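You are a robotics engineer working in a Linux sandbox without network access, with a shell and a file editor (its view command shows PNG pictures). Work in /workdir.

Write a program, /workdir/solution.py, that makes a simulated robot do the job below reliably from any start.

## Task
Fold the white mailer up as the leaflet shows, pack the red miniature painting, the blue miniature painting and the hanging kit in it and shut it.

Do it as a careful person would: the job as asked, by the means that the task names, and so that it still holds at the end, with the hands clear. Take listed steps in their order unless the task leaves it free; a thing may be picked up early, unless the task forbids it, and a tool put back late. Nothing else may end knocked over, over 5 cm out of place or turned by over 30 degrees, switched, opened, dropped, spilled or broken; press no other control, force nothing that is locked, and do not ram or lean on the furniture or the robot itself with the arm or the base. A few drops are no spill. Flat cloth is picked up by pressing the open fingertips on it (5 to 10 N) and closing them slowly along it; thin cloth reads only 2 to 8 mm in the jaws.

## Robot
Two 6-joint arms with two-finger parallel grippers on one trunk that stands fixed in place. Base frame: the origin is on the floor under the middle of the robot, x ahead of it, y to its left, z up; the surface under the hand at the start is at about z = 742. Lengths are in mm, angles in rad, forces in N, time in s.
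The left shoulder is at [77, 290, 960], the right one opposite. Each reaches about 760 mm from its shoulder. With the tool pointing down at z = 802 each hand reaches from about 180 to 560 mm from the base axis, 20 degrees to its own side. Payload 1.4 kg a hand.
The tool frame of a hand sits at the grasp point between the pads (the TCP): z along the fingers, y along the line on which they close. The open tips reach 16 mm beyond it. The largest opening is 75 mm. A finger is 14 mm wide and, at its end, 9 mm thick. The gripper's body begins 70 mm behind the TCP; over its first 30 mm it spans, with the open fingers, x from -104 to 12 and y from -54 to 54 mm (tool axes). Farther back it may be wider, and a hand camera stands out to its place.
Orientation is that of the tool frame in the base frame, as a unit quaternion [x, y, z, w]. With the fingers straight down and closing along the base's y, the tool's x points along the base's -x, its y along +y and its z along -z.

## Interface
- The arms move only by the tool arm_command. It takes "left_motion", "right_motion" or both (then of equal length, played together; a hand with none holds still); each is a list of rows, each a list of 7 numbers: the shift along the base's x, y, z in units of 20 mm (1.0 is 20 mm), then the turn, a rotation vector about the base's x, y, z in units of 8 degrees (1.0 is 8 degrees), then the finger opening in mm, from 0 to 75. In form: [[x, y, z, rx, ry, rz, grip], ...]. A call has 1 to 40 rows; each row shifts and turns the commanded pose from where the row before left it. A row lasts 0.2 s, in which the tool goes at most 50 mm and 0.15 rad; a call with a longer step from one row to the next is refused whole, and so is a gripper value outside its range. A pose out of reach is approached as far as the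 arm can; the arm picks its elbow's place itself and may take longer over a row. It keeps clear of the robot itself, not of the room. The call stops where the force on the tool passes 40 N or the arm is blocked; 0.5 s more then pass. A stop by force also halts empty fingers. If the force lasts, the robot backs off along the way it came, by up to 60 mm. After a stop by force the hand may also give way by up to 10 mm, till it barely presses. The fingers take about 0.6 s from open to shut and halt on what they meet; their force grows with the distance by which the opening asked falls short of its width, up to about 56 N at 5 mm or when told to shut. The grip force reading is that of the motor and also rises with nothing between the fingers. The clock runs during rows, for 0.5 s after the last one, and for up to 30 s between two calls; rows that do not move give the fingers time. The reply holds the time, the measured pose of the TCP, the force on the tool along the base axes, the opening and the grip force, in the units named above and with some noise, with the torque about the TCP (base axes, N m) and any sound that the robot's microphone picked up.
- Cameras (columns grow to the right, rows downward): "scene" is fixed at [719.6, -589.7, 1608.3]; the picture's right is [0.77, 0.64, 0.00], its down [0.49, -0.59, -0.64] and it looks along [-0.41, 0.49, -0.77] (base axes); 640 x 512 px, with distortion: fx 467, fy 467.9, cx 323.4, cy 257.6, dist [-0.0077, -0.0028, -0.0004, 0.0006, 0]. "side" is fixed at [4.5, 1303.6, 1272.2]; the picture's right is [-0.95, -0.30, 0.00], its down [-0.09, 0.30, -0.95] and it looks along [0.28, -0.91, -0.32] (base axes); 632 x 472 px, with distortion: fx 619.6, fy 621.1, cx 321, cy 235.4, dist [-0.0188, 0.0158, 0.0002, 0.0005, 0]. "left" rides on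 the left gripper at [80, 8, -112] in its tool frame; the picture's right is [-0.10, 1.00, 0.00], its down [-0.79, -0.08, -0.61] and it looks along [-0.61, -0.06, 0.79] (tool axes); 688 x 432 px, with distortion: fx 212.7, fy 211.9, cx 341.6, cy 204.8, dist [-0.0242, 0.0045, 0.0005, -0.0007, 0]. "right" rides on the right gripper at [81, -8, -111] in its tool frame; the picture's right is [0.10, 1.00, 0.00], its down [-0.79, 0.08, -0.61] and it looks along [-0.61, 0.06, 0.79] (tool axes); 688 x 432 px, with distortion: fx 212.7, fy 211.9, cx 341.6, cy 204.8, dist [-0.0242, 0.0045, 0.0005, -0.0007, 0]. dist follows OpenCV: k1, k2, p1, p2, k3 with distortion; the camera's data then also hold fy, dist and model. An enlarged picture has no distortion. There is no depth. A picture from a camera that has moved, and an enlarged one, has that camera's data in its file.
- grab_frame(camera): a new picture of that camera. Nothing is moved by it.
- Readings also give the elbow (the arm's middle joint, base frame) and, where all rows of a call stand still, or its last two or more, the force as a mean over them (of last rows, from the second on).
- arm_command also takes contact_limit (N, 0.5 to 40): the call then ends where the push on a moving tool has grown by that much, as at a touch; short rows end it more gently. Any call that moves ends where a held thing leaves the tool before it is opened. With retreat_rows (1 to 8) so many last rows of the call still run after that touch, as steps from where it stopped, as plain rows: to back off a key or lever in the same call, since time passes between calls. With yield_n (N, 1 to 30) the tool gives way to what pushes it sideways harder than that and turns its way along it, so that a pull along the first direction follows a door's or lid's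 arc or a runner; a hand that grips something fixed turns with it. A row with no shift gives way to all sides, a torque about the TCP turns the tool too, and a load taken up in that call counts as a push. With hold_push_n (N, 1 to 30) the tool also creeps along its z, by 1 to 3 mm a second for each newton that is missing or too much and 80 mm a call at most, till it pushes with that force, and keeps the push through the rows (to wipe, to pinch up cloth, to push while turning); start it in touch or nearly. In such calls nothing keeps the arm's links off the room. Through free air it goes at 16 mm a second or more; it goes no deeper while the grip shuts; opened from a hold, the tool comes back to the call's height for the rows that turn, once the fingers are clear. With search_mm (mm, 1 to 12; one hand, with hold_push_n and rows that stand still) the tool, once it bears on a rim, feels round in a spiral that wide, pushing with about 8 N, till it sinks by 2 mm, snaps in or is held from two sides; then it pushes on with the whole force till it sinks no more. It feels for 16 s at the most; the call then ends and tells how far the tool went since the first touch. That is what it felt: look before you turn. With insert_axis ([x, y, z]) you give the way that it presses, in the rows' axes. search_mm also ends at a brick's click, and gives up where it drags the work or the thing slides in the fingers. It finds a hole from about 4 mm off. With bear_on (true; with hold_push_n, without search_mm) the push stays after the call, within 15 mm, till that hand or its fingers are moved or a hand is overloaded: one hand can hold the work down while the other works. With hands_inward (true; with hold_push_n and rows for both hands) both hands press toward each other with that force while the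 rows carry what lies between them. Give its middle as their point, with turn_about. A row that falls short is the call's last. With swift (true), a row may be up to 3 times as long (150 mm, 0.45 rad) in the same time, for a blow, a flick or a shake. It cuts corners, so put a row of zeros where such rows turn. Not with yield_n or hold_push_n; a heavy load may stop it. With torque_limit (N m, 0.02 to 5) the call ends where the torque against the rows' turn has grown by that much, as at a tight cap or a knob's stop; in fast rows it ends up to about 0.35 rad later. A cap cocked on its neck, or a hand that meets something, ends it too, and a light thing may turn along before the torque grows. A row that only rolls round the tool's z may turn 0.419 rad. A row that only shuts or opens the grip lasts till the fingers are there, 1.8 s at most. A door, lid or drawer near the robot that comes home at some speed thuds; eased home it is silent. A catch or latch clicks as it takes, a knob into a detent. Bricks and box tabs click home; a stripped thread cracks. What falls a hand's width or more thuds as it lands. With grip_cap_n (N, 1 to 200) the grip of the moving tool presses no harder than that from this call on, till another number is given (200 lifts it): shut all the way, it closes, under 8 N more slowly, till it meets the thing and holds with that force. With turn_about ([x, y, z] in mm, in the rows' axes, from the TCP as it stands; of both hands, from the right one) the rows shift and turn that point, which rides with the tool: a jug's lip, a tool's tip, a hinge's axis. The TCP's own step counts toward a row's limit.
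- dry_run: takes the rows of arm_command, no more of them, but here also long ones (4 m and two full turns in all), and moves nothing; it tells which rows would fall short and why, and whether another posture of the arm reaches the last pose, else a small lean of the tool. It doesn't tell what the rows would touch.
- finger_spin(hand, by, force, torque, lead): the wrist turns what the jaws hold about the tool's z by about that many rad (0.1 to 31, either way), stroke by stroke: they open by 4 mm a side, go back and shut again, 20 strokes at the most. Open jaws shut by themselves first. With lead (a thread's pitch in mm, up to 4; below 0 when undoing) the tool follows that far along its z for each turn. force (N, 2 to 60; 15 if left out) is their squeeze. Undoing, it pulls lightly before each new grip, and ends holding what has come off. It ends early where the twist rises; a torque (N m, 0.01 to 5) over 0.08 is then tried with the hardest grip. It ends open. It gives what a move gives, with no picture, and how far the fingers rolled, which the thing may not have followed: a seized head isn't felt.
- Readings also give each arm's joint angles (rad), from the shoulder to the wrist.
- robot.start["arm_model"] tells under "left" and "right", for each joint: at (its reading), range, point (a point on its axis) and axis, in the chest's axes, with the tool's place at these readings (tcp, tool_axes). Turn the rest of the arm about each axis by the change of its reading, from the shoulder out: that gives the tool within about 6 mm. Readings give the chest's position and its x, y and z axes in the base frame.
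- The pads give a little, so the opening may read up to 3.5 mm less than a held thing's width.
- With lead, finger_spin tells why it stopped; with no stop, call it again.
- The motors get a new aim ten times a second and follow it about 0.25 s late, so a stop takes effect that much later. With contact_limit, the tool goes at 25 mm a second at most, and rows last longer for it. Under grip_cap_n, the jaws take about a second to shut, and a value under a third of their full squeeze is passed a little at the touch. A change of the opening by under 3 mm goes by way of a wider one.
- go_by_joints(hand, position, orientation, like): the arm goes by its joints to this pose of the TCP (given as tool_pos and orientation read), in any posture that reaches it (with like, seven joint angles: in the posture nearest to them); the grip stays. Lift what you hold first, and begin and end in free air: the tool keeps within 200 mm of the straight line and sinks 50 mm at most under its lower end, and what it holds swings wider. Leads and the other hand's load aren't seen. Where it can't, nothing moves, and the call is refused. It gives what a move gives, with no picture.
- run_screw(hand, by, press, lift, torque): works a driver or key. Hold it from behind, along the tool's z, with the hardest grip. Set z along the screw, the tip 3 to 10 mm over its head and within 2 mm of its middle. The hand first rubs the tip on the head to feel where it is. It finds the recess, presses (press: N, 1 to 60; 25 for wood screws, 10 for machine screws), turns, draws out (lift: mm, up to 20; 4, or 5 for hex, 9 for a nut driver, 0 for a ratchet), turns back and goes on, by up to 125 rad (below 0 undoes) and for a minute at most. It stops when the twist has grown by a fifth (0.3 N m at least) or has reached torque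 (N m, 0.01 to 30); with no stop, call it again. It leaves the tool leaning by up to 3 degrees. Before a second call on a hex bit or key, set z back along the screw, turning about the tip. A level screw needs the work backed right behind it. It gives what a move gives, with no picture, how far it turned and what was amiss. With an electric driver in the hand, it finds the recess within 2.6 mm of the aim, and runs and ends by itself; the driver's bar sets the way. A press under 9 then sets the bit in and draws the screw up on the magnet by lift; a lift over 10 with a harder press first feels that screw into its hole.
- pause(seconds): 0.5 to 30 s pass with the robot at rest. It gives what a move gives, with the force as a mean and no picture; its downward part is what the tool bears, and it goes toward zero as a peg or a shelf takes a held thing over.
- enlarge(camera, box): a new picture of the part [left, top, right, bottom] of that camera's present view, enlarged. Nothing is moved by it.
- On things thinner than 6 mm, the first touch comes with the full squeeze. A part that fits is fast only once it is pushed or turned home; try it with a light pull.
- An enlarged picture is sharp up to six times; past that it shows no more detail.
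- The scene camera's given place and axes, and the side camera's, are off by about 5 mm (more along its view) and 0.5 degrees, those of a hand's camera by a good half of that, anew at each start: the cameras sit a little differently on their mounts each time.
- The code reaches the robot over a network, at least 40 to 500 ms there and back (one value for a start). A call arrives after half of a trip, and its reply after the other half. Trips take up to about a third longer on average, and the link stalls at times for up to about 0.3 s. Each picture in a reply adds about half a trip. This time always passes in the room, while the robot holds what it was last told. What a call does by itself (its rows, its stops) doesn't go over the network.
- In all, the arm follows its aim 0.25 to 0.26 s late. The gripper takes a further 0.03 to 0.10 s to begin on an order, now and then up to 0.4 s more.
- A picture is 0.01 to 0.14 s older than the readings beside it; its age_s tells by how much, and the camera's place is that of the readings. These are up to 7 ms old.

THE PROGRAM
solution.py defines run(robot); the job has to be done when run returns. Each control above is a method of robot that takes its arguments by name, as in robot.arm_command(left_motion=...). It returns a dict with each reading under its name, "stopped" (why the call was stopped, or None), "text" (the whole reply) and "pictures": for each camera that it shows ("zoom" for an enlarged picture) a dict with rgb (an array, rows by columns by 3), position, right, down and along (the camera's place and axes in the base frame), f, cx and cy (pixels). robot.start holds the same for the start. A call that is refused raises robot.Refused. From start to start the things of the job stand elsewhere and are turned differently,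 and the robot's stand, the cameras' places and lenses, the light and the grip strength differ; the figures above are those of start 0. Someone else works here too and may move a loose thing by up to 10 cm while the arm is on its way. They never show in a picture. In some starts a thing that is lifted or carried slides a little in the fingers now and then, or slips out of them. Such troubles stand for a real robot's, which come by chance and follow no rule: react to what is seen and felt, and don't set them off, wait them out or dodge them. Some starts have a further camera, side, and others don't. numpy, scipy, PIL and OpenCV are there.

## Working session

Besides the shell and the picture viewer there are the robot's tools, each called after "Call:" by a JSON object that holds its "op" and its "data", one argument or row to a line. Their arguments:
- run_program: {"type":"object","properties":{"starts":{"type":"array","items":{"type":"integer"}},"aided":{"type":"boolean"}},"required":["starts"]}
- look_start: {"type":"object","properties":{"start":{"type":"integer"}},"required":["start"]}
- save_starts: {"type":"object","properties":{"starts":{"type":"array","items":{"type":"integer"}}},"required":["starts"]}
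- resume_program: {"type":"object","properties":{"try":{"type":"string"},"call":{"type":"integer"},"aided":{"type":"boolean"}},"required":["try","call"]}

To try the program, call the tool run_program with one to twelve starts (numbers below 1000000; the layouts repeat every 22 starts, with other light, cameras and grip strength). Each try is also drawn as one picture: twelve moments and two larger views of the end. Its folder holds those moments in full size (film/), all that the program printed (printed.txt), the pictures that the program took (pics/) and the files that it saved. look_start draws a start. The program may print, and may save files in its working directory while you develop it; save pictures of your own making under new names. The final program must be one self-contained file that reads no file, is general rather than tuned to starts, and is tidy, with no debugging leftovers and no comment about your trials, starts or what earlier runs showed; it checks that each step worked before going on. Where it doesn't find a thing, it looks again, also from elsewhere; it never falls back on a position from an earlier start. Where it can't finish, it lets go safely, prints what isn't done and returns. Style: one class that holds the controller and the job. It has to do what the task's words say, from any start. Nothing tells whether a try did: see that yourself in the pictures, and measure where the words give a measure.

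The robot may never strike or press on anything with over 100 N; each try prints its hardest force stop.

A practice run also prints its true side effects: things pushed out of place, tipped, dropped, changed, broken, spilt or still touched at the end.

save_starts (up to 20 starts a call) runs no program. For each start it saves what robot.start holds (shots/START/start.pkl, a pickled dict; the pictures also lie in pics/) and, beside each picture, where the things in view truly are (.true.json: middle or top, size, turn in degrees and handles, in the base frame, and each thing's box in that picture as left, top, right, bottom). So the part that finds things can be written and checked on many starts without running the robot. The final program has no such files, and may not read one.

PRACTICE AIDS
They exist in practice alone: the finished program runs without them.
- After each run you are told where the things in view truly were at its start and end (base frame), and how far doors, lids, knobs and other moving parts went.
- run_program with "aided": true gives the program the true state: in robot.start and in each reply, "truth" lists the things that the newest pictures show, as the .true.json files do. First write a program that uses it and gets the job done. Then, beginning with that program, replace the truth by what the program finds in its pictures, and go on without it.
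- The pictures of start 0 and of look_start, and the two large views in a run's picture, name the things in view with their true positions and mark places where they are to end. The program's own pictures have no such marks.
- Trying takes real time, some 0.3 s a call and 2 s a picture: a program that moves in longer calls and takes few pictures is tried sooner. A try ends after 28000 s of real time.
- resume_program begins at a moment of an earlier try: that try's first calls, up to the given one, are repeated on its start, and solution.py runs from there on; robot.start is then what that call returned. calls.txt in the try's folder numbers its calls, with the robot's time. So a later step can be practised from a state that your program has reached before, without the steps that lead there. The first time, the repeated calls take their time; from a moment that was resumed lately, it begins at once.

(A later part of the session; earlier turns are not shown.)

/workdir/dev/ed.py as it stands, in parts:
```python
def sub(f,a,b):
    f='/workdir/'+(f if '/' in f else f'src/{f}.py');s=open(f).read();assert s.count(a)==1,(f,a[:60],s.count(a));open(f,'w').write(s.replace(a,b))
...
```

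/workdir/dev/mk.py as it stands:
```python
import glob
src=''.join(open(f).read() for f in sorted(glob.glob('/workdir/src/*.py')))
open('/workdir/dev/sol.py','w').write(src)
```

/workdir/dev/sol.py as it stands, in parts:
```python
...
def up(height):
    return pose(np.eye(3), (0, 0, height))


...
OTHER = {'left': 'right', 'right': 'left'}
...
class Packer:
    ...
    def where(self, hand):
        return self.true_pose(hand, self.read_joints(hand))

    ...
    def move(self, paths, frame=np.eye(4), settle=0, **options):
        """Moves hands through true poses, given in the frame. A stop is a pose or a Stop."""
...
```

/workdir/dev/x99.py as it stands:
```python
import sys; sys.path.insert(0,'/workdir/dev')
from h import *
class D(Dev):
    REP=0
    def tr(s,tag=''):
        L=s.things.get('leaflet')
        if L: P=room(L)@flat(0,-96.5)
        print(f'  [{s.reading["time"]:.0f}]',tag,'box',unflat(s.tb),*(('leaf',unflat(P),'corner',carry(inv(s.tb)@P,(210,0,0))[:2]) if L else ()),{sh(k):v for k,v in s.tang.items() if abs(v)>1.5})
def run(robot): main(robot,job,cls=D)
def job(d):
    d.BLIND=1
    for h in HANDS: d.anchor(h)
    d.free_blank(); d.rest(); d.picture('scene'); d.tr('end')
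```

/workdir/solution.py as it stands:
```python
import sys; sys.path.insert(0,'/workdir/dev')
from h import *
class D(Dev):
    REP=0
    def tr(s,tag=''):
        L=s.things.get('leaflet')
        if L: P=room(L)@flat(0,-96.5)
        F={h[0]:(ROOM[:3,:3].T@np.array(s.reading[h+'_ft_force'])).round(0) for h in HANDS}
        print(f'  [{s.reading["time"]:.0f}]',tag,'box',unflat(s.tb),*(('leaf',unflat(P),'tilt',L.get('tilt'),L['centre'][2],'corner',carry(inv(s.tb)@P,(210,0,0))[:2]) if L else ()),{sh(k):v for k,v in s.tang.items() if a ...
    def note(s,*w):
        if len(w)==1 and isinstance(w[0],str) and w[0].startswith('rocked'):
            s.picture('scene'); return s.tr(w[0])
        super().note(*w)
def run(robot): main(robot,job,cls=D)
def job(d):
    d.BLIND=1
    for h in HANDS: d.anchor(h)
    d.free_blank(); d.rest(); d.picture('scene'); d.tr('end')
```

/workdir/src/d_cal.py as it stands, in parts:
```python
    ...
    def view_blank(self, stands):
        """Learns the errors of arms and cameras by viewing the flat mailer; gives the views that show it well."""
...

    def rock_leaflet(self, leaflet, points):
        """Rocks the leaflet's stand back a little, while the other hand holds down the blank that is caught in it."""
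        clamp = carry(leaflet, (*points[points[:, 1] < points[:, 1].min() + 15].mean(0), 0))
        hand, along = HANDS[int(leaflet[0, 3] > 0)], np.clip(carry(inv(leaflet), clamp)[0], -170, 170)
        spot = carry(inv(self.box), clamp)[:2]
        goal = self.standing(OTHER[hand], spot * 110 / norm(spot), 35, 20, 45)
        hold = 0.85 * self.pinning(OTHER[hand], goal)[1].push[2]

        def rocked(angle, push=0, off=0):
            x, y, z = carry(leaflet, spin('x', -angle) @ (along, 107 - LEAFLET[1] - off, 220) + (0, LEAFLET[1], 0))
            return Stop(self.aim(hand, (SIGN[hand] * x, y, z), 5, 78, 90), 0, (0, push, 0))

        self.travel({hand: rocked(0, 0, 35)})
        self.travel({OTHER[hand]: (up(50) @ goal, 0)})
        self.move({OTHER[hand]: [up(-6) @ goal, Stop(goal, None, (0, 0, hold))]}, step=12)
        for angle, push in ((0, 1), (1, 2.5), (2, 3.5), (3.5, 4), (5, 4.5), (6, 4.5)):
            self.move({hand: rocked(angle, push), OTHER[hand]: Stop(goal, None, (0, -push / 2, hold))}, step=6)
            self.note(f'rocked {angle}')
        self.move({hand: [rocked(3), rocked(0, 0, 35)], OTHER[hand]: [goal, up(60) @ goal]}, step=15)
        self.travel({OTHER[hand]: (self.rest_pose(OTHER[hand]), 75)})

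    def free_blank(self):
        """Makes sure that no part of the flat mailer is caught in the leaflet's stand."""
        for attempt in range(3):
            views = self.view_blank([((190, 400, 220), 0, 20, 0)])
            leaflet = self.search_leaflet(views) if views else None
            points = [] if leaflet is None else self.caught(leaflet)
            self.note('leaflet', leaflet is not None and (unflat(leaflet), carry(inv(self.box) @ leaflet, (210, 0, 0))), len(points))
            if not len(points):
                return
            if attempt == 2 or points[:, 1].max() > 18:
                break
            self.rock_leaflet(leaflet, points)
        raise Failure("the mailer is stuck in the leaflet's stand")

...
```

```bash
cd /workdir/dev; cat ed.py; python3 - <<'EOF'
from ed import *
sub('d_cal','def rock_leaflet(self, leaflet, points):','def rock_leaflet(self, leaflet, points, farthest):')
sub('d_cal','''        for angle, push in ((0, 1), (1, 2.5), (2, 3.5), (3.5, 4), (5, 4.5), (6, 4.5)):
            self.move(''','''        goal = up((self.where(OTHER[hand]) - goal)[2, 3]) @ goal
        for angle in np.arange(0, farthest + 1, 1.2):
            push = min(4.5, 1 + 1.2 * angle)
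            self.move(''')
sub('d_cal','[rocked(3), rocked(0, 0, 35)]','[rocked(farthest / 2), rocked(0, 0, 35)]')
sub('d_cal','for attempt in range(3):\n            views = self.view_blank([((190','for farthest in (7, 10, 13, None):\n            views = self.view_blank([((190')
sub('d_cal','if attempt == 2 or points','if farthest is None or points')
sub('d_cal','self.rock_leaflet(leaflet, points)','self.rock_leaflet(leaflet, points, farthest)')
sub('d_cal',"f'rocked {angle}'","f'rocked {angle:.1f}'")
EOF
python3 mk.py; sed -n 72,114p ../src/d_cal.py; cp x99.py ../solution.py
```

```text
def sub(f,a,b):
    f='/workdir/'+(f if '/' in f else f'src/{f}.py');s=open(f).read();assert s.count(a)==1,(f,a[:60],s.count(a));open(f,'w').write(s.replace(a,b))
def fn(f,name,new):
    """replace a method (with its decorator) by new text"""
    import re
    f='/workdir/'+(f if '/' in f else f'src/{f}.py');s=open(f).read();m=re.search(r'(    @staticmethod\n)?    def '+name+r'\(',s);assert m,name
    e=re.compile(r'\n    (@staticmethod|def |# ----)').search(s,m.end());j=e.start()+1 if e else len(s)
    open(f,'w').write(s[:m.start()]+(new.strip('\n')+('\n\n' if e else '\n') if new else '')+s[j:])
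    def caught(self, leaflet):
        """The points of the flat mailer's rims that lie within the leaflet's stand, in the stand's frame."""
        points = carry(inv(leaflet) @ self.box, self.rim_point)[:, :2]
        return points[(np.abs(points - (0, LEAFLET[1] / 2)) < np.array(LEAFLET) / 2 - 3).all(1)]

    def rock_leaflet(self, leaflet, points, farthest):
        """Rocks the leaflet's stand back a little, while the other hand holds down the blank that is caught in it."""
        clamp = carry(leaflet, (*points[points[:, 1] < points[:, 1].min() + 15].mean(0), 0))
        hand, along = HANDS[int(leaflet[0, 3] > 0)], np.clip(carry(inv(leaflet), clamp)[0], -170, 170)
        spot = carry(inv(self.box), clamp)[:2]
        goal = self.standing(OTHER[hand], spot * 110 / norm(spot), 35, 20, 45)
        hold = 0.85 * self.pinning(OTHER[hand], goal)[1].push[2]

        def rocked(angle, push=0, off=0):
            x, y, z = carry(leaflet, spin('x', -angle) @ (along, 107 - LEAFLET[1] - off, 220) + (0, LEAFLET[1], 0))
            return Stop(self.aim(hand, (SIGN[hand] * x, y, z), 5, 78, 90), 0, (0, push, 0))

        self.travel({hand: rocked(0, 0, 35)})
        self.travel({OTHER[hand]: (up(50) @ goal, 0)})
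        self.move({OTHER[hand]: [up(-6) @ goal, Stop(goal, None, (0, 0, hold))]}, step=12)
        goal = up((self.where(OTHER[hand]) - goal)[2, 3]) @ goal
        for angle in np.arange(0, farthest + 1, 1.2):
            push = min(4.5, 1 + 1.2 * angle)
            self.move({hand: rocked(angle, push), OTHER[hand]: Stop(goal, None, (0, -push / 2, hold))}, step=6)
            self.note(f'rocked {angle:.1f}')
        self.move({hand: [rocked(farthest / 2), rocked(0, 0, 35)], OTHER[hand]: [goal, up(60) @ goal]}, step=15)
        self.travel({OTHER[hand]: (self.rest_pose(OTHER[hand]), 75)})

    def free_blank(self):
        """Makes sure that no part of the flat mailer is caught in the leaflet's stand."""
        for farthest in (7, 10, 13, None):
            views = self.view_blank([((190, 400, 220), 0, 20, 0)])
            leaflet = self.search_leaflet(views) if views else None
            points = [] if leaflet is None else self.caught(leaflet)
            self.note('leaflet', leaflet is not None and (unflat(leaflet), carry(inv(self.box) @ leaflet, (210, 0, 0))), len(points))
            if not len(points):
                return
            if farthest is None or points[:, 1].max() > 18:
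                break
            self.rock_leaflet(leaflet, points, farthest)
        raise Failure("the mailer is stuck in the leaflet's stand")

    def note(self, *words):
```

Call:
{"op": "run_program", "data": {
  "starts": [194,18,40,62,84,106],
  "aided": true
}}

```text
start 194: the program ran to its end; ended at 62 s after 30 calls; force stops 0; side effects: none; picture: runs/105_start194/film.png
truly, at the start (base frame, mm): white mailer middle [414.0, 9.0, 743.0], turned -85.0 degrees; red miniature painting middle [258.0, 377.0, 750.0], turned 145.0 degrees; white mailer inside top [418.0, 10.0, 745.0], turned -85.0 degrees; blue miniature painting middle [290.0, 258.0, 750.0], turned 162.0 degrees; hanging kit middle [423.0, -422.0, 750.0], turned -80.0 degrees; white mailer left front ear middle [313.0, 116.0, 744.0], turned to 0.3 degrees (shut 90.0, open 0.0); white mailer right front ear middle [333.0, -113.0, 744.0], turned to 0.3 degrees (shut 90.0, open 0.0); white mailer left wall top middle [399.0, 179.0, 744.0], turned to -0.0 degrees (shut 90.0, open 0.0); white mailer left outer wall middle [403.0, 139.0, 744.0], turned to 0.1 degrees (shut 90.0, open 0.0); white mailer left inner wall middle [396.0, 218.0, 744.0], turned to 0.1 degrees (shut 90.0, open 0.0); white mailer front wall middle [321.0, 1.0, 744.0], turned to 0.1 degrees (shut 90.0, open 0.0); white mailer right outer wall middle [425.0, -120.0, 744.0], turned to 0.0 degrees (shut 90.0, open 0.0); white mailer right wall top middle [429.0, -160.0, 744.0], turned to 0.1 degrees (shut 90.0, open 0.0); white mailer right inner wall middle [432.0, -199.0, 744.0], turned to 0.2 degrees (shut 90.0, open 0.0); white mailer left back ear middle [495.0, 132.0, 744.0], turned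 to 0.4 degrees (shut 90.0, open 0.0); white mailer right back ear middle [515.0, -97.0, 744.0], turned to 0.4 degrees (shut 90.0, open 0.0)
truly, at the end (base frame, mm): white mailer middle [427.0, 20.0, 744.0], turned -88.0 degrees; red miniature painting middle [258.0, 377.0, 750.0], turned 145.0 degrees; white mailer inside top [431.0, 20.0, 745.0], turned -88.0 degrees; blue miniature painting middle [290.0, 258.0, 750.0], turned 162.0 degrees; hanging kit middle [423.0, -422.0, 750.0], turned -80.0 degrees; white mailer left wall top middle [420.0, 190.0, 744.0], turned to -0.0 degrees (shut 90.0, open 0.0); white mailer left inner wall middle [418.0, 229.0, 744.0], turned to 0.0 degrees (shut 90.0, open 0.0); white mailer left outer wall middle [421.0, 150.0, 744.0], turned to 0.0 degrees (shut 90.0, open 0.0); white mailer right inner wall middle [435.0, -189.0, 744.0], turned to 0.1 degrees (shut 90.0, open 0.0); white mailer left front ear middle [330.0, 132.0, 744.0], turned to 0.4 degrees (shut 90.0, open 0.0); white mailer right wall top middle [433.0, -149.0, 744.0], turned to 0.0 degrees (shut 90.0, open 0.0); white mailer right outer wall middle [432.0, -110.0, 744.0], turned to 0.0 degrees (shut 90.0, open 0.0); white mailer left back ear middle [514.0, 139.0, 744.0], turned to 0.5 degrees (shut 90.0, open 0.0); white mailer right front ear middle [340.0, -98.0, 744.0], turned to 0.3 degrees (shut 90.0, open 0.0); white mailer right back ear middle [523.0, -91.0, 744.0], turned to 0.5 degrees (shut 90.0, open 0.0); white mailer front wall middle [334.0, 17.0, 744.0], turned to 0.1 degrees (shut 90.0, open 0.0)
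truly, parts that move: white mailer left front ear turns from 90 (shut) to 0 (open) degrees: 0.3 at the start, 0.3 to 0.4 on the way, 0.4 at the end; white mailer right front ear turns from 90 (shut) to 0 (open) degrees: 0.3 at the start, 0.3 to 0.3 on the way, 0.3 at the end; white mailer left wall top turns from 90 (shut) to 0 (open) degrees: -0 at the start, -0 to -0 on the way, -0 at the end; white mailer left outer wall turns from 90 (shut) to 0 (open) degrees: 0.1 at the start, 0 to 0.1 on the way, 0 at the end; white mailer left inner wall turns from 90 (shut) to 0 (open) degrees: 0.1 at the start, 0 to 0.1 on the way, 0 at the end; white mailer front wall turns from 90 (shut) to 0 (open) degrees: 0.1 at the start, 0.1 to 0.1 on the way, 0.1 at the end; white mailer right outer wall turns from 90 (shut) to 0 (open) degrees: 0 at the start, 0 to 0 on the way, 0 at the end; white mailer right wall top turns from 90 (shut) to 0 (open) degrees: 0.1 at the start, 0 to 0.1 on the way, 0 at the end

start 18: the program ran to its end; ended at 52 s after 32 calls; force stops 1, the hardest at 40 N; side effects: none; picture: runs/105_start18/film.png
truly, at the start (base frame, mm): white mailer middle [413.0, 9.0, 744.0], turned -85.0 degrees; red miniature painting middle [258.0, 377.0, 750.0], turned 145.0 degrees; white mailer inside top [417.0, 9.0, 745.0], turned -85.0 degrees; blue miniature painting middle [290.0, 258.0, 750.0], turned 162.0 degrees; hanging kit middle [423.0, -422.0, 750.0], turned -80.0 degrees; white mailer right front ear middle [333.0, -114.0, 744.0], turned to 0.4 degrees (shut 90.0, open 0.0); white mailer left inner wall middle [394.0, 217.0, 744.0], turned to 0.0 degrees (shut 90.0, open 0.0); white mailer left wall top middle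 [398.0, 178.0, 744.0], turned to -0.0 degrees (shut 90.0, open 0.0); white mailer front wall middle [321.0, 1.0, 744.0], turned to 0.2 degrees (shut 90.0, open 0.0); white mailer left outer wall middle [402.0, 139.0, 744.0], turned to 0.0 degrees (shut 90.0, open 0.0); white mailer right outer wall middle [425.0, -120.0, 744.0], turned to -0.0 degrees (shut 90.0, open 0.0); white mailer left front ear middle [312.0, 115.0, 744.0], turned to 0.3 degrees (shut 90.0, open 0.0); white mailer right wall top middle [429.0, -160.0, 744.0], turned to 0.0 degrees (shut 90.0, open 0.0); white mailer right inner wall middle [433.0, -199.0, 744.0], turned to 0.1 degrees (shut 90.0, open 0.0); white mailer left back ear middle [494.0, 132.0, 744.0], turned to 0.5 degrees (shut 90.0, open 0.0); white mailer right back ear middle [515.0, -97.0, 744.0], turned to 0.3 degrees (shut 90.0, open 0.0)
truly, at the end (base frame, mm): white mailer middle [444.0, 25.0, 744.0], turned -108.0 degrees; red miniature painting middle [258.0, 377.0, 750.0], turned 145.0 degrees; white mailer inside top [448.0, 24.0, 745.0], turned -108.0 degrees; blue miniature painting middle [290.0, 258.0, 750.0], turned 162.0 degrees; hanging kit middle [423.0, -422.0, 750.0], turned -80.0 degrees; white mailer right inner wall middle [381.0, -174.0, 744.0], turned to 0.0 degrees (shut 90.0, open 0.0); white mailer left front ear middle [392.0, 163.0, 744.0], turned to 0.2 degrees (shut 90.0, open 0.0); white mailer right wall top middle [393.0, -137.0, 744.0], turned to -0.0 degrees (shut 90.0, open 0.0); white mailer left inner wall middle [507.0, 224.0, 744.0], turned to -0.0 degrees (shut 90.0, open 0.0); white mailer left wall top middle [496.0, 187.0, 744.0], turned to -0.0 degrees (shut 90.0, open 0.0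); white mailer left outer wall middle [484.0, 149.0, 744.0], turned to 0.0 degrees (shut 90.0, open 0.0); white mailer right outer wall middle [405.0, -99.0, 744.0], turned to 0.0 degrees (shut 90.0, open 0.0); white mailer right back ear middle [497.0, -112.0, 744.0], turned to 0.7 degrees (shut 90.0, open 0.0); white mailer right front ear middle [322.0, -57.0, 744.0], turned to 0.3 degrees (shut 90.0, open 0.0); white mailer front wall middle [356.0, 53.0, 744.0], turned to 0.1 degrees (shut 90.0, open 0.0); white mailer left back ear middle [567.0, 107.0, 744.0], turned to 1.0 degrees (shut 90.0, open 0.0)
truly, parts that move: white mailer right front ear turns from 90 (shut) to 0 (open) degrees: 0.4 at the start, 0.3 to 0.4 on the way, 0.3 at the end; white mailer left inner wall turns from 90 (shut) to 0 (open) degrees: 0 at the start, -0.1 to 0 on the way, -0 at the end; white mailer left wall top turns from 90 (shut) to 0 (open) degrees: -0 at the start, -0.2 to -0 on the way, -0 at the end; white mailer front wall turns from 90 (shut) to 0 (open) degrees: 0.2 at the start, 0.1 to 0.2 on the way, 0.1 at the end; white mailer left outer wall turns from 90 (shut) to 0 (open) degrees: 0 at the start, 0 to 0.2 on the way, 0 at the end; white mailer right outer wall turns from 90 (shut) to 0 (open) degrees: -0 at the start, -0 to -0 on the way, 0 at the end; white mailer left front ear turns from 90 (shut) to 0 (open) degrees: 0.3 at the start, 0.2 to 0.3 on the way, 0.2 at the end; white mailer right wall top turns from 90 (shut) to 0 (open) degrees: 0 at the start, 0 to 0 on the way, -0 at the end

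start 40: the program ran to its end; ended at 44 s after 32 calls; force stops 2, the hardest at 40 N; side effects: none; picture: runs/105_start40/film.png
truly, at the start (base frame, mm): white mailer middle [411.0, 9.0, 744.0], turned -86.0 degrees; red miniature painting middle [258.0, 377.0, 750.0], turned 145.0 degrees; white mailer inside top [415.0, 9.0, 745.0], turned -86.0 degrees; blue miniature painting middle [290.0, 258.0, 750.0], turned 162.0 degrees; hanging kit middle [423.0, -422.0, 750.0], turned -80.0 degrees; white mailer right front ear middle [329.0, -113.0, 744.0], turned to 0.3 degrees (shut 90.0, open 0.0); white mailer right outer wall middle [421.0, -121.0, 744.0], turned to 0.0 degrees (shut 90.0, open 0.0); white mailer front wall middle [319.0, 2.0, 744.0], turned to 0.1 degrees (shut 90.0, open 0.0); white mailer left front ear middle [311.0, 117.0, 744.0], turned to 0.4 degrees (shut 90.0, open 0.0); white mailer right wall top middle [424.0, -160.0, 744.0], turned to 0.0 degrees (shut 90.0, open 0.0); white mailer left wall top middle [399.0, 178.0, 744.0], turned to -0.0 degrees (shut 90.0, open 0.0); white mailer right inner wall middle [427.0, -200.0, 744.0], turned to 0.1 degrees (shut 90.0, open 0.0); white mailer left inner wall middle [396.0, 217.0, 744.0], turned to 0.0 degrees (shut 90.0, open 0.0); white mailer left outer wall middle [402.0, 139.0, 744.0], turned to 0.2 degrees (shut 90.0, open 0.0); white mailer right back ear middle [511.0, -99.0, 744.0], turned to 0.4 degrees (shut 90.0, open 0.0); white mailer left back ear middle [494.0, 131.0, 744.0], turned to 0.5 degrees (shut 90.0, open 0.0)
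truly, at the end (base frame, mm): white mailer middle [418.0, 23.0, 743.0], turned -95.0 degrees; red miniature painting middle [258.0, 377.0, 750.0], turned 145.0 degrees; white mailer inside top [422.0, 22.0, 745.0], turned -95.0 degrees; blue miniature painting middle [290.0, 258.0, 750.0], turned 162.0 degrees; hanging kit middle [423.0, -422.0, 750.0], turned -80.0 degrees; white mailer left inner wall middle [435.0, 231.0, 744.0], turned to -0.0 degrees (shut 90.0, open 0.0); white mailer left wall top middle [432.0, 192.0, 744.0], turned to -0.0 degrees (shut 90.0, open 0.0); white mailer right inner wall middle [401.0, -186.0, 744.0], turned to 0.1 degrees (shut 90.0, open 0.0); white mailer left front ear middle [336.0, 145.0, 744.0], turned to 0.3 degrees (shut 90.0, open 0.0); white mailer left outer wall middle [429.0, 152.0, 744.0], turned to 0.1 degrees (shut 90.0, open 0.0); white mailer right wall top middle [404.0, -147.0, 744.0], turned to -0.0 degrees (shut 90.0, open 0.0); white mailer right outer wall middle [407.0, -107.0, 744.0], turned to 0.0 degrees (shut 90.0, open 0.0); white mailer right front ear middle [317.0, -85.0, 744.0], turned to 0.3 degrees (shut 90.0, open 0.0); white mailer left back ear middle [519.0, 130.0, 744.0], turned to 0.8 degrees (shut 90.0, open 0.0); white mailer right back ear middle [500.0, -100.0, 744.0], turned to 0.6 degrees (shut 90.0, open 0.0); white mailer front wall middle [326.0, 30.0, 744.0], turned to 0.1 degrees (shut 90.0, open 0.0)
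truly, parts that move: white mailer right front ear turns from 90 (shut) to 0 (open) degrees: 0.3 at the start, 0.3 to 0.3 on the way, 0.3 at the end; white mailer right outer wall turns from 90 (shut) to 0 (open) degrees: 0 at the start, 0 to 0.2 on the way, 0 at the end; white mailer front wall turns from 90 (shut) to 0 (open) degrees: 0.1 at the start, 0.1 to 0.1 on the way, 0.1 at the end; white mailer left front ear turns from 90 (shut) to 0 (open) degrees: 0.4 at the start, 0.3 to 0.4 on the way, 0.3 at the end; white mailer right wall top turns from 90 (shut) to 0 (open) degrees: 0 at the start, 0 to 0 on the way, -0 at the end; white mailer left wall top turns from 90 (shut) to 0 (open) degrees: -0 at the start, -0.1 to -0 on the way, -0 at the end; white mailer right inner wall turns from 90 (shut) to 0 (open) degrees: 0.1 at the start, 0.1 to 0.1 on the way, 0.1 at the end; white mailer left inner wall turns from 90 (shut) to 0 (open) degrees: 0 at the start, -0.1 to 0 on the way, -0 at the end

start 62: the program ran to its end; ended at 58 s after 32 calls; force stops 2, the hardest at 40 N; side effects: none; picture: runs/105_start62/film.png
truly, at the start (base frame, mm): white mailer middle [412.0, 7.0, 743.0], turned -85.0 degrees; red miniature painting middle [258.0, 377.0, 750.0], turned 145.0 degrees; white mailer inside top [416.0, 8.0, 745.0], turned -85.0 degrees; blue miniature painting middle [290.0, 258.0, 750.0], turned 162.0 degrees; hanging kit middle [423.0, -422.0, 750.0], turned -80.0 degrees; white mailer right front ear middle [331.0, -115.0, 744.0], turned to 0.3 degrees (shut 90.0, open 0.0); white mailer left inner wall middle [395.0, 216.0, 743.0], turned to 0.0 degrees (shut 90.0, open 0.0); white mailer front wall middle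 [320.0, -1.0, 744.0], turned to 0.1 degrees (shut 90.0, open 0.0); white mailer left wall top middle [398.0, 176.0, 743.0], turned to -0.0 degrees (shut 90.0, open 0.0); white mailer left outer wall middle [402.0, 137.0, 743.0], turned to 0.0 degrees (shut 90.0, open 0.0); white mailer left front ear middle [311.0, 114.0, 744.0], turned to 0.5 degrees (shut 90.0, open 0.0); white mailer right outer wall middle [423.0, -122.0, 743.0], turned to 0.0 degrees (shut 90.0, open 0.0); white mailer right wall top middle [427.0, -162.0, 744.0], turned to 0.0 degrees (shut 90.0, open 0.0); white mailer right inner wall middle [430.0, -201.0, 744.0], turned to 0.1 degrees (shut 90.0, open 0.0); white mailer left back ear middle [494.0, 130.0, 744.0], turned to 0.4 degrees (shut 90.0, open 0.0); white mailer right back ear middle [513.0, -100.0, 744.0], turned to 0.4 degrees (shut 90.0, open 0.0)
truly, at the end (base frame, mm): white mailer middle [417.0, 32.0, 743.0], turned -102.0 degrees; red miniature painting middle [258.0, 377.0, 750.0], turned 145.0 degrees; white mailer inside top [420.0, 31.0, 745.0], turned -102.0 degrees; blue miniature painting middle [290.0, 258.0, 750.0], turned 162.0 degrees; hanging kit middle [423.0, -422.0, 750.0], turned -80.0 degrees; white mailer left inner wall middle [460.0, 237.0, 744.0], turned to -0.0 degrees (shut 90.0, open 0.0); white mailer left wall top middle [452.0, 198.0, 744.0], turned to -0.0 degrees (shut 90.0, open 0.0); white mailer left front ear middle [351.0, 164.0, 744.0], turned to 0.4 degrees (shut 90.0, open 0.0); white mailer right inner wall middle [373.0, -172.0, 744.0], turned to 0.0 degrees (shut 90.0, open 0.0); white mailer left outer wall middle [443.0, 159.0, 744.0], turned to 0.0 degrees (shut 90.0, open 0.0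); white mailer right wall top middle [382.0, -134.0, 744.0], turned to -0.0 degrees (shut 90.0, open 0.0); white mailer right outer wall middle [390.0, -95.0, 744.0], turned to 0.0 degrees (shut 90.0, open 0.0); white mailer left back ear middle [530.0, 126.0, 744.0], turned to 0.9 degrees (shut 90.0, open 0.0); white mailer right back ear middle [482.0, -99.0, 744.0], turned to 0.4 degrees (shut 90.0, open 0.0); white mailer right front ear middle [303.0, -62.0, 744.0], turned to 0.4 degrees (shut 90.0, open 0.0); white mailer front wall middle [326.0, 51.0, 744.0], turned to 0.0 degrees (shut 90.0, open 0.0)
truly, parts that move: white mailer right front ear turns from 90 (shut) to 0 (open) degrees: 0.3 at the start, 0.3 to 0.4 on the way, 0.4 at the end; white mailer left inner wall turns from 90 (shut) to 0 (open) degrees: 0 at the start, -0.2 to 0 on the way, -0 at the end; white mailer front wall turns from 90 (shut) to 0 (open) degrees: 0.1 at the start, -0.1 to 0.1 on the way, 0 at the end; white mailer left wall top turns from 90 (shut) to 0 (open) degrees: -0 at the start, -0.3 to -0 on the way, -0 at the end; white mailer left outer wall turns from 90 (shut) to 0 (open) degrees: 0 at the start, 0 to 0.3 on the way, 0 at the end; white mailer left front ear turns from 90 (shut) to 0 (open) degrees: 0.5 at the start, 0.4 to 0.5 on the way, 0.4 at the end; white mailer right outer wall turns from 90 (shut) to 0 (open) degrees: 0 at the start, 0 to 0 on the way, 0 at the end; white mailer right wall top turns from 90 (shut) to 0 (open) degrees: 0 at the start, 0 to 0 on the way, -0 at the end

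start 84: the program ran to its end; ended at 49 s after 30 calls; force stops 2, the hardest at 40 N; side effects: none; picture: runs/105_start84/film.png
truly, at the start (base frame, mm): white mailer middle [413.0, 8.0, 744.0], turned -85.0 degrees; red miniature painting middle [258.0, 377.0, 750.0], turned 145.0 degrees; white mailer inside top [417.0, 9.0, 745.0], turned -85.0 degrees; blue miniature painting middle [290.0, 258.0, 750.0], turned 162.0 degrees; hanging kit middle [423.0, -422.0, 750.0], turned -80.0 degrees; white mailer right front ear middle [333.0, -115.0, 744.0], turned to 0.3 degrees (shut 90.0, open 0.0); white mailer front wall middle [321.0, 0.0, 744.0], turned to 0.2 degrees (shut 90.0, open 0.0); white mailer right outer wall middle [425.0, -121.0, 744.0], turned to 0.0 degrees (shut 90.0, open 0.0); white mailer right wall top middle [429.0, -161.0, 744.0], turned to 0.0 degrees (shut 90.0, open 0.0); white mailer right inner wall middle [432.0, -200.0, 744.0], turned to 0.1 degrees (shut 90.0, open 0.0); white mailer left front ear middle [311.0, 114.0, 744.0], turned to 0.4 degrees (shut 90.0, open 0.0); white mailer left wall top middle [397.0, 177.0, 744.0], turned to -0.0 degrees (shut 90.0, open 0.0); white mailer left outer wall middle [401.0, 138.0, 744.0], turned to 0.0 degrees (shut 90.0, open 0.0); white mailer right back ear middle [515.0, -98.0, 744.0], turned to 0.5 degrees (shut 90.0, open 0.0); white mailer left inner wall middle [394.0, 216.0, 744.0], turned to 0.0 degrees (shut 90.0, open 0.0); white mailer back wall middle [506.0, 17.0, 743.0], turned to 0.0 degrees (shut 90.0, open 0.0)
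truly, at the end (base frame, mm): white mailer middle [429.0, 19.0, 744.0], turned -89.0 degrees; red miniature painting middle [258.0, 377.0, 750.0], turned 145.0 degrees; white mailer inside top [433.0, 20.0, 745.0], turned -89.0 degrees; blue miniature painting middle [290.0, 258.0, 750.0], turned 162.0 degrees; hanging kit middle [423.0, -422.0, 750.0], turned -80.0 degrees; white mailer left wall top middle [425.0, 189.0, 744.0], turned to -0.3 degrees (shut 90.0, open 0.0); white mailer left inner wall middle [424.0, 228.0, 744.0], turned to -0.2 degrees (shut 90.0, open 0.0); white mailer left outer wall middle [426.0, 149.0, 744.0], turned to 0.3 degrees (shut 90.0, open 0.0); white mailer right inner wall middle [435.0, -190.0, 744.0], turned to 0.1 degrees (shut 90.0, open 0.0); white mailer right wall top middle [434.0, -150.0, 744.0], turned to -0.1 degrees (shut 90.0, open 0.0); white mailer left front ear middle [335.0, 132.0, 744.0], turned to 0.4 degrees (shut 90.0, open 0.0); white mailer right outer wall middle [433.0, -110.0, 744.0], turned to 0.0 degrees (shut 90.0, open 0.0); white mailer right front ear middle [341.0, -98.0, 744.0], turned to 0.3 degrees (shut 90.0, open 0.0); white mailer left back ear middle [518.0, 137.0, 744.0], turned to 1.2 degrees (shut 90.0, open 0.0); white mailer right back ear middle [524.0, -93.0, 744.0], turned to 1.0 degrees (shut 90.0, open 0.0); white mailer front wall middle [337.0, 17.0, 744.0], turned to 0.1 degrees (shut 90.0, open 0.0)
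truly, parts that move: white mailer right front ear turns from 90 (shut) to 0 (open) degrees: 0.3 at the start, 0.3 to 0.3 on the way, 0.3 at the end; white mailer front wall turns from 90 (shut) to 0 (open) degrees: 0.2 at the start, 0 to 0.3 on the way, 0.1 at the end; white mailer right outer wall turns from 90 (shut) to 0 (open) degrees: 0 at the start, 0 to 0.1 on the way, 0 at the end; white mailer right wall top turns from 90 (shut) to 0 (open) degrees: 0 at the start, -0.1 to 0 on the way, -0.1 at the end; white mailer right inner wall turns from 90 (shut) to 0 (open) degrees: 0.1 at the start, 0.1 to 0.1 on the way, 0.1 at the end; white mailer left front ear turns from 90 (shut) to 0 (open) degrees: 0.4 at the start, 0.4 to 0.4 on the way, 0.4 at the end; white mailer left wall top turns from 90 (shut) to 0 (open) degrees: -0 at the start, -0.3 to -0 on the way, -0.3 at the end; white mailer left outer wall turns from 90 (shut) to 0 (open) degrees: 0 at the start, 0 to 0.3 on the way, 0.3 at the end

start 106: the program ran to its end; ended at 50 s after 32 calls; force stops 1, the hardest at 40 N; side effects: none; picture: runs/105_start106/film.png
truly, at the start (base frame, mm): white mailer middle [413.0, 8.0, 744.0], turned -85.0 degrees; red miniature painting middle [258.0, 377.0, 750.0], turned 145.0 degrees; white mailer inside top [417.0, 9.0, 745.0], turned -85.0 degrees; blue miniature painting middle [290.0, 258.0, 750.0], turned 162.0 degrees; hanging kit middle [423.0, -422.0, 750.0], turned -80.0 degrees; white mailer right front ear middle [332.0, -115.0, 744.0], turned to 0.3 degrees (shut 90.0, open 0.0); white mailer left inner wall middle [394.0, 217.0, 744.0], turned to 0.0 degrees (shut 90.0, open 0.0); white mailer left wall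 top middle [398.0, 178.0, 744.0], turned to -0.0 degrees (shut 90.0, open 0.0); white mailer left outer wall middle [401.0, 138.0, 744.0], turned to 0.1 degrees (shut 90.0, open 0.0); white mailer left front ear middle [311.0, 115.0, 744.0], turned to 0.3 degrees (shut 90.0, open 0.0); white mailer front wall middle [321.0, 0.0, 744.0], turned to 0.1 degrees (shut 90.0, open 0.0); white mailer right outer wall middle [425.0, -121.0, 744.0], turned to 0.0 degrees (shut 90.0, open 0.0); white mailer right wall top middle [428.0, -161.0, 744.0], turned to 0.0 degrees (shut 90.0, open 0.0); white mailer right inner wall middle [432.0, -200.0, 744.0], turned to 0.1 degrees (shut 90.0, open 0.0); white mailer left back ear middle [494.0, 131.0, 744.0], turned to 0.4 degrees (shut 90.0, open 0.0); white mailer right back ear middle [515.0, -98.0, 744.0], turned to 0.3 degrees (shut 90.0, open 0.0)
truly, at the end (base frame, mm): white mailer middle [430.0, 35.0, 743.0], turned -111.0 degrees; red miniature painting middle [258.0, 377.0, 750.0], turned 145.0 degrees; white mailer inside top [434.0, 33.0, 745.0], turned -111.0 degrees; blue miniature painting middle [290.0, 258.0, 750.0], turned 162.0 degrees; hanging kit middle [423.0, -422.0, 750.0], turned -80.0 degrees; white mailer left front ear middle [385.0, 175.0, 744.0], turned to 0.3 degrees (shut 90.0, open 0.0); white mailer right inner wall middle [356.0, -161.0, 744.0], turned to 0.1 degrees (shut 90.0, open 0.0); white mailer left inner wall middle [504.0, 231.0, 744.0], turned to 0.1 degrees (shut 90.0, open 0.0); white mailer left wall top middle [490.0, 194.0, 744.0], turned to 0.1 degrees (shut 90.0, open 0.0); white mailer right wall top middle [370.0, -124.0, 744.0], turned to -0.0 degrees (shut 90.0, open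 0.0); white mailer left outer wall middle [476.0, 157.0, 744.0], turned to 0.0 degrees (shut 90.0, open 0.0); white mailer right outer wall middle [384.0, -87.0, 744.0], turned to 0.0 degrees (shut 90.0, open 0.0); white mailer front wall middle [343.0, 68.0, 744.0], turned to 0.2 degrees (shut 90.0, open 0.0); white mailer right back ear middle [475.0, -105.0, 744.0], turned to 0.4 degrees (shut 90.0, open 0.0); white mailer right front ear middle [304.0, -41.0, 744.0], turned to 0.3 degrees (shut 90.0, open 0.0); white mailer left back ear middle [556.0, 110.0, 744.0], turned to 1.1 degrees (shut 90.0, open 0.0)
truly, parts that move: white mailer right front ear turns from 90 (shut) to 0 (open) degrees: 0.3 at the start, 0.3 to 0.3 on the way, 0.3 at the end; white mailer left inner wall turns from 90 (shut) to 0 (open) degrees: 0 at the start, -0.1 to 0.1 on the way, 0.1 at the end; white mailer left wall top turns from 90 (shut) to 0 (open) degrees: -0 at the start, -0.1 to 0.1 on the way, 0.1 at the end; white mailer left outer wall turns from 90 (shut) to 0 (open) degrees: 0.1 at the start, 0 to 0.1 on the way, 0 at the end; white mailer left front ear turns from 90 (shut) to 0 (open) degrees: 0.3 at the start, 0.3 to 0.3 on the way, 0.3 at the end; white mailer front wall turns from 90 (shut) to 0 (open) degrees: 0.1 at the start, 0.1 to 0.2 on the way, 0.2 at the end; white mailer right outer wall turns from 90 (shut) to 0 (open) degrees: 0 at the start, 0 to 0 on the way, 0 at the end; white mailer right wall top turns from 90 (shut) to 0 (open) degrees: 0 at the start, 0 to 0 on the way, -0 at the end
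```

```bash
cd /workdir; for s in 194 18 40 62 84 106; do echo == $s; grep -v rocked runs/105_start$s/log.txt | cut -c1-220; done; grep -n -A14 "def pinning" src/*.py;  grep -n -A8 "def standing" src/*.py; grep -n -B2 -A16 "def press\|def touch\|contact_limit" src/*.py | head -120
```

```text
== 194
   calibrated 2 [0.2 0.3] [-10.2 411.9   6.8]
   leaflet (array([-377.3,  613.6,   -4.5]), array([-134.5,  202.7,    0. ])) 3
   !! 15 stopped in row 1 (right hand): the arm was blocked (hand on something outside); the commanded pose is now the measured one []
   !! 16 stopped in row 18 (right hand): the arm was blocked (hand on something outside); the commanded pose is now the measured one []
   !! 17 stopped in row 17 (right hand): the arm was blocked (hand on something outside); the commanded pose is now the measured one []
   !! 18 stopped in row 17 (right hand): the arm was blocked (hand on something outside); the commanded pose is now the measured one []
   !! 19 stopped in row 17 (right hand): the arm was blocked (hand on something outside); the commanded pose is now the measured one []
   calibrated 2 [0.2 0.3] [-22.3 423.8   4.2]
   leaflet (array([-381.5,  629.6,   -7.1]), array([-137.2,  190.4,    0. ])) 5
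Traceback (most recent call last):
  File "/workdir/dev/h.py", line 103, in main
    try: job(d)
         ~~~^^^
  File "solution.py", line 13, in job
    d.free_blank(); d.rest(); d.picture('scene'); d.tr('end')
    ~~~~~~~~~~~~^^
  File "/workdir/dev/sol.py", line 900, in free_blank
    raise Failure("the mailer is stuck in the leaflet's stand")
sol.Failure: the mailer is stuck in the leaflet's stand
== 18
   calibrated 2 [0.3 0.4] [ -8.5 413.3   7. ]
   leaflet (array([-375.8,  616.5,   -5.3]), array([-134.7,  201.7,    0. ])) 3
   !! 15 stopped in row 2 (right hand): the arm was blocked (hand on something outside); the commanded pose is now the measured one []
   !! 17 stopped in row 2 (right hand): the force on the tool passed its limit at 40 N (the readings are from after the stop); the commanded pose is now the measured one []
   calibrated 2 [0.2 0.2] [-25.8 443.1 -16. ]
   leaflet (array([-374.7,  634.5,   -6.6]), array([-180.8,  122. ,    0. ])) 0
  [52] end box [-25. 444. -18.] {}
== 40
   calibrated 2 [0.3 0.5] [ -8.6 408.2   5.9]
   leaflet (array([-372.6,  614.6,   -4.9]), array([-134.6,  203.3,    0. ])) 2
   !! 14 stopped in row 1 (right hand): the force on the tool passed its limit at 40 N (the readings are from after the stop); the commanded pose is now the measured one []
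   !! 15 stopped in row 6 (right hand): the force on the tool passed its limit at 40 N (the readings are from after the stop); the commanded pose is now the measured one []
   calibrated 2 [0.3 0.3] [-23.5 413.5  -3.3]
   leaflet (array([-370.8,  639.9,   -6.5]), array([-150.2,  194.1,    0. ])) 0
  [44] end box [-23. 418.  -5.] {}
== 62
   calibrated 2 [0.3 0.5] [ -7.2 406.6   6.1]
   leaflet (array([-372.5,  612.4,   -4.8]), array([-135.,  204.,    0.])) 2
   !! 14 stopped in row 2 (right hand): the force on the tool passed its limit at 40 N (the readings are from after the stop); the commanded pose is now the measured one []
   !! 16 stopped in row 1 (right hand): the force on the tool passed its limit at 40 N (the readings are from after the stop); the commanded pose is now the measured one []
   !! 17 stopped in row 20 (right hand): the arm was blocked (hand on something outside); the commanded pose is now the measured one []
   !! 18 stopped in row 20 (right hand): the arm was blocked (hand on something outside); the commanded pose is now the measured one []
   !! 19 stopped in row 20 (right hand): the arm was blocked (hand on something outside); the commanded pose is now the measured one []
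   calibrated 2 [0.3 0.5] [-32.3 410.1 -10.7]
   leaflet (array([-362.9,  642.1,   -5.7]), array([-158.8,  185. ,    0. ])) 0
  [58] end box [-32. 417. -12.] {}
== 84
   calibrated 2 [0.2 0.4] [ -7.9 410.5   6.8]
   leaflet (array([-375.1,  613.8,   -4.9]), array([-134.9,  202.9,    0. ])) 2
   !! 14 stopped in row 2 (right hand): the force on the tool passed its limit at 40 N (the readings are from after the stop); the commanded pose is now the measured one []
   !! 15 stopped in row 19 (right hand): the arm was blocked (hand on something outside); the commanded pose is now the measured one []
   !! 16 stopped in row 19 (right hand): the arm was blocked (hand on something outside); the commanded pose is now the measured one []
   !! 19 stopped in row 1 (right hand): the force on the tool passed its limit at 40 N (the readings are from after the stop); the commanded pose is now the measured one []
   calibrated 2 [0.2 0.2] [-20.5 426.4   2.9]
   leaflet (array([-375.8,  640.8,   -8.2]), array([-137.9,  191.8,    0. ])) 5
Traceback (most recent call last):
  File "/workdir/dev/h.py", line 103, in main
    try: job(d)
         ~~~^^^
  File "solution.py", line 13, in job
    d.free_blank(); d.rest(); d.picture('scene'); d.tr('end')
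    ~~~~~~~~~~~~^^
  File "/workdir/dev/sol.py", line 900, in free_blank
    raise Failure("the mailer is stuck in the leaflet's stand")
sol.Failure: the mailer is stuck in the leaflet's stand
== 106
   calibrated 2 [0.3 0.4] [-10.2 412.1   6.9]
   leaflet (array([-377.5,  614.3,   -4.6]), array([-134.7,  203. ,    0. ])) 2
   !! 13 stopped in row 6 (right hand): the arm was blocked (hand on something outside); the commanded pose is now the measured one []
   !! 14 stopped in row 15 (right hand): the force on the tool passed its limit at 40 N (the readings are from after the stop); the commanded pose is now the measured one []
   calibrated 2 [0.3 0.2] [-36.9 427.1 -19.1]
   leaflet (array([-372.7,  633.8,   -4.1]), array([-182.2,  139.8,    0. ])) 0
  [50] end box [-35. 430. -21.] {}
src/e_fold.py:21:    def pinning(self, hand, goal):
src/e_fold.py-22-        """A place above a standing pose, and the stop that presses there as hard as the soft wrist allows."""
src/e_fold.py-23-        joints = self.motor_joints(hand, goal)[0]
src/e_fold.py-24-        sag = norm((self.order_pose(hand, joints + self.wind_up(hand, joints, (0, 0, -15), 0, 0)) - goal)[:3, 3]) / 15
src/e_fold.py-25-        return up(50) @ goal @ up(-35), Stop(goal, None, (0, 0, -min(24, 105 / sag)))
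src/e_fold.py-26-
src/e_fold.py-27-    def card(self, bend, names=PANELS):
src/e_fold.py-28-        """Panels at the given angles as a hull."""
src/e_fold.py-29-        poses, parts = self.panel_poses({**self.bend, **bend}), {}
src/e_fold.py-30-        for name in names:
src/e_fold.py-31-            rim = self.rim(name, 8)[0]
src/e_fold.py-32-            rings = [rim.mean(0) + share * (rim[::skip] - rim.mean(0)) for share, skip in ((1, 1), (.7, 2), (.35, 4))]
src/e_fold.py-33-            parts[name] = carry(self.box @ poses[name], np.concatenate(rings)), CARD / 2
src/e_fold.py-34-        return parts
src/e_fold.py-35-
src/e_fold.py:15:    def standing(self, hand, point, lean, pitch, roll):
src/e_fold.py-16-        """The pose at which shut fingertips stand on a point of the mailer's upper face."""
src/e_fold.py-17-        x, y, _ = carry(self.box, (*point, 0))
src/e_fold.py-18-        goal = self.aim(hand, (SIGN[hand] * x, y, CARD), lean, pitch, roll)
src/e_fold.py-19-        return up(np.abs(goal[2, :2]) @ (6, PAD)) @ goal
src/e_fold.py-20-
src/e_fold.py-21-    def pinning(self, hand, goal):
src/e_fold.py-22-        """A place above a standing pose, and the stop that presses there as hard as the soft wrist allows."""
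src/e_fold.py-23-        joints = self.motor_joints(hand, goal)[0]
src/e_fold.py-7-        return flat(SIGN[hand] * x, y, SIGN[hand] * heading)
src/e_fold.py-8-
src/e_fold.py:9:    def press(self, hand, goal, frame, push, opening=None, across=0.0):
src/e_fold.py-10-        """Comes down on a pose from just above it, then builds up a downward push without sliding."""
src/e_fold.py-11-        self.move({hand: (up(12) @ goal, opening)}, frame, settle=2)
src/e_fold.py-12-        self.move({hand: [up(-6) @ goal] * 3}, frame, step=7)
src/e_fold.py-13-        return self.move({hand: Stop(goal, None, (0, 0, -push), across)}, frame, step=8)
src/e_fold.py-14-
src/e_fold.py-15-    def standing(self, hand, point, lean, pitch, roll):
src/e_fold.py-16-        """The pose at which shut fingertips stand on a point of the mailer's upper face."""
src/e_fold.py-17-        x, y, _ = carry(self.box, (*point, 0))
src/e_fold.py-18-        goal = self.aim(hand, (SIGN[hand] * x, y, CARD), lean, pitch, roll)
src/e_fold.py-19-        return up(np.abs(goal[2, :2]) @ (6, PAD)) @ goal
src/e_fold.py-20-
src/e_fold.py-21-    def pinning(self, hand, goal):
src/e_fold.py-22-        """A place above a standing pose, and the stop that presses there as hard as the soft wrist allows."""
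src/e_fold.py-23-        joints = self.motor_joints(hand, goal)[0]
src/e_fold.py-24-        sag = norm((self.order_pose(hand, joints + self.wind_up(hand, joints, (0, 0, -15), 0, 0)) - goal)[:3, 3]) / 15
src/e_fold.py-25-        return up(50) @ goal @ up(-35), Stop(goal, None, (0, 0, -min(24, 105 / sag)))
--
src/e_fold.py-300-        raise Failure('the front and back walls do not stay up')
src/e_fold.py-301-
src/e_fold.py:302:    def touch(self, hand, point, normal, push, lean, pitch=0.0, roll=0.0, opening=0.0, finger=0):
src/e_fold.py-303-        """A stop with fingertips on a face with this normal, pushing into it; written for the right hand.
src/e_fold.py-304-
src/e_fold.py-305-        It is both fingertips, shut, or one of them (finger 1: the outer or far one, -1: the other).
src/e_fold.py-306-        """
src/e_fold.py-307-        axes, across = self.aim('right', (0, 0, 0), lean, pitch, roll)[:3, :2], finger * (opening + PAD) / 2
src/e_fold.py-308-        middle = point + axes @ (np.clip(3 * normal @ axes, -1, 1) * (6, PAD / 2 if finger else PAD))
src/e_fold.py-309-        goal = self.aim(hand, middle, lean, pitch, roll, across)
src/e_fold.py-310-        return Stop(goal, opening, -push * normal * (SIGN[hand], 1, 1), across)
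src/e_fold.py-311-
src/e_fold.py-312-    def on_panel(self, hand, name, bend, x, y, off, push, *stance, face=-1):
src/e_fold.py-313-        """A stop on a panel's outer face (-1) or its inner one, at a point of the blank; written for the right hand."""
src/e_fold.py-314-        bend = {**self.bend, **{key.replace(hand, 'right'): self.bend[key] for key in PANELS if hand in key}, **bend}
src/e_fold.py-315-        motion = self.panel_poses(bend)[name]
src/e_fold.py-316-        return self.touch(hand, carry(motion, (x, y, face * (CARD / 2 + off))), face * motion[:3, 2], push, *stance)
src/e_fold.py-317-
src/e_fold.py-318-    def on_wall(self, hand, angle):
--
src/f_lid.py-121-                   'left': [self.on_lid(87, 0, 4), up(60) @ self.on_lid(87, 0, 4).pose]}, self.box, step=15)
src/f_lid.py-122-
src/f_lid.py:123:    def press_lid(self):
src/f_lid.py-124-        self.travel({'left': (up(25) @ self.on_lid(self.bend['lid'] - 3, 0, 8).pose, 75)}, self.box)
src/f_lid.py-125-        self.move({'left': [self.on_lid(self.bend['lid'], 2, 8), self.on_lid(90, 10, 4)]}, self.box, step=8)
src/f_lid.py-126-        self.call('pause', seconds=5)
src/f_lid.py-127-        self.move({'left': [self.on_lid(90, 0, 4), up(60) @ self.on_lid(90, 0, 4).pose]}, self.box, step=15)
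src/f_lid.py-128-
src/f_lid.py-129-    def shut(self):
src/f_lid.py-130-        """Brings the lid down between the side walls, with its wings and its flap inside."""
src/f_lid.py-131-        for _ in range(4):
src/f_lid.py-132-            if self.bend['lid'] > 62:
src/f_lid.py-133-                self.press_lid()
src/f_lid.py-134-            else:
src/f_lid.py-135-                self.lower_lid()
src/f_lid.py-136-            self.bend['flap'] = 87
src/f_lid.py-137-            self.look({'lid': 92})
src/f_lid.py-138-            if self.bend['back'] + self.bend['lid'] > 176:
src/f_lid.py-139-                return
```

```bash
cd /workdir/dev; python3 - <<'EOF'
from ed import *
sub('d_cal','''        goal = up((self.where(OTHER[hand]) - goal)[2, 3]) @ goal
''','')
sub('d_cal','np.arange(0, farthest + 1, 1.2)','np.arange(0, farthest + 1, 1.5)')
sub('d_cal','min(4.5, 1 + 1.2 * angle)','min(4.5, 1 + angle)')
sub('d_cal','(7, 10, 13, None)','(9, 12, None)')
sub('d_cal','points[:, 1].max() > 18','points[:, 1].max() > 2 * farthest')
sub('d_cal','hold = 0.85 *','hold = 0.75 *')
sub('d_cal',"(210, 0, 0))), len(points))","(210, 0, 0))), len(points), points[:, 1].max() if len(points) else '')")
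EOF
python3 mk.py; cp x99.py ../solution.py
```

```text
(no output)
```

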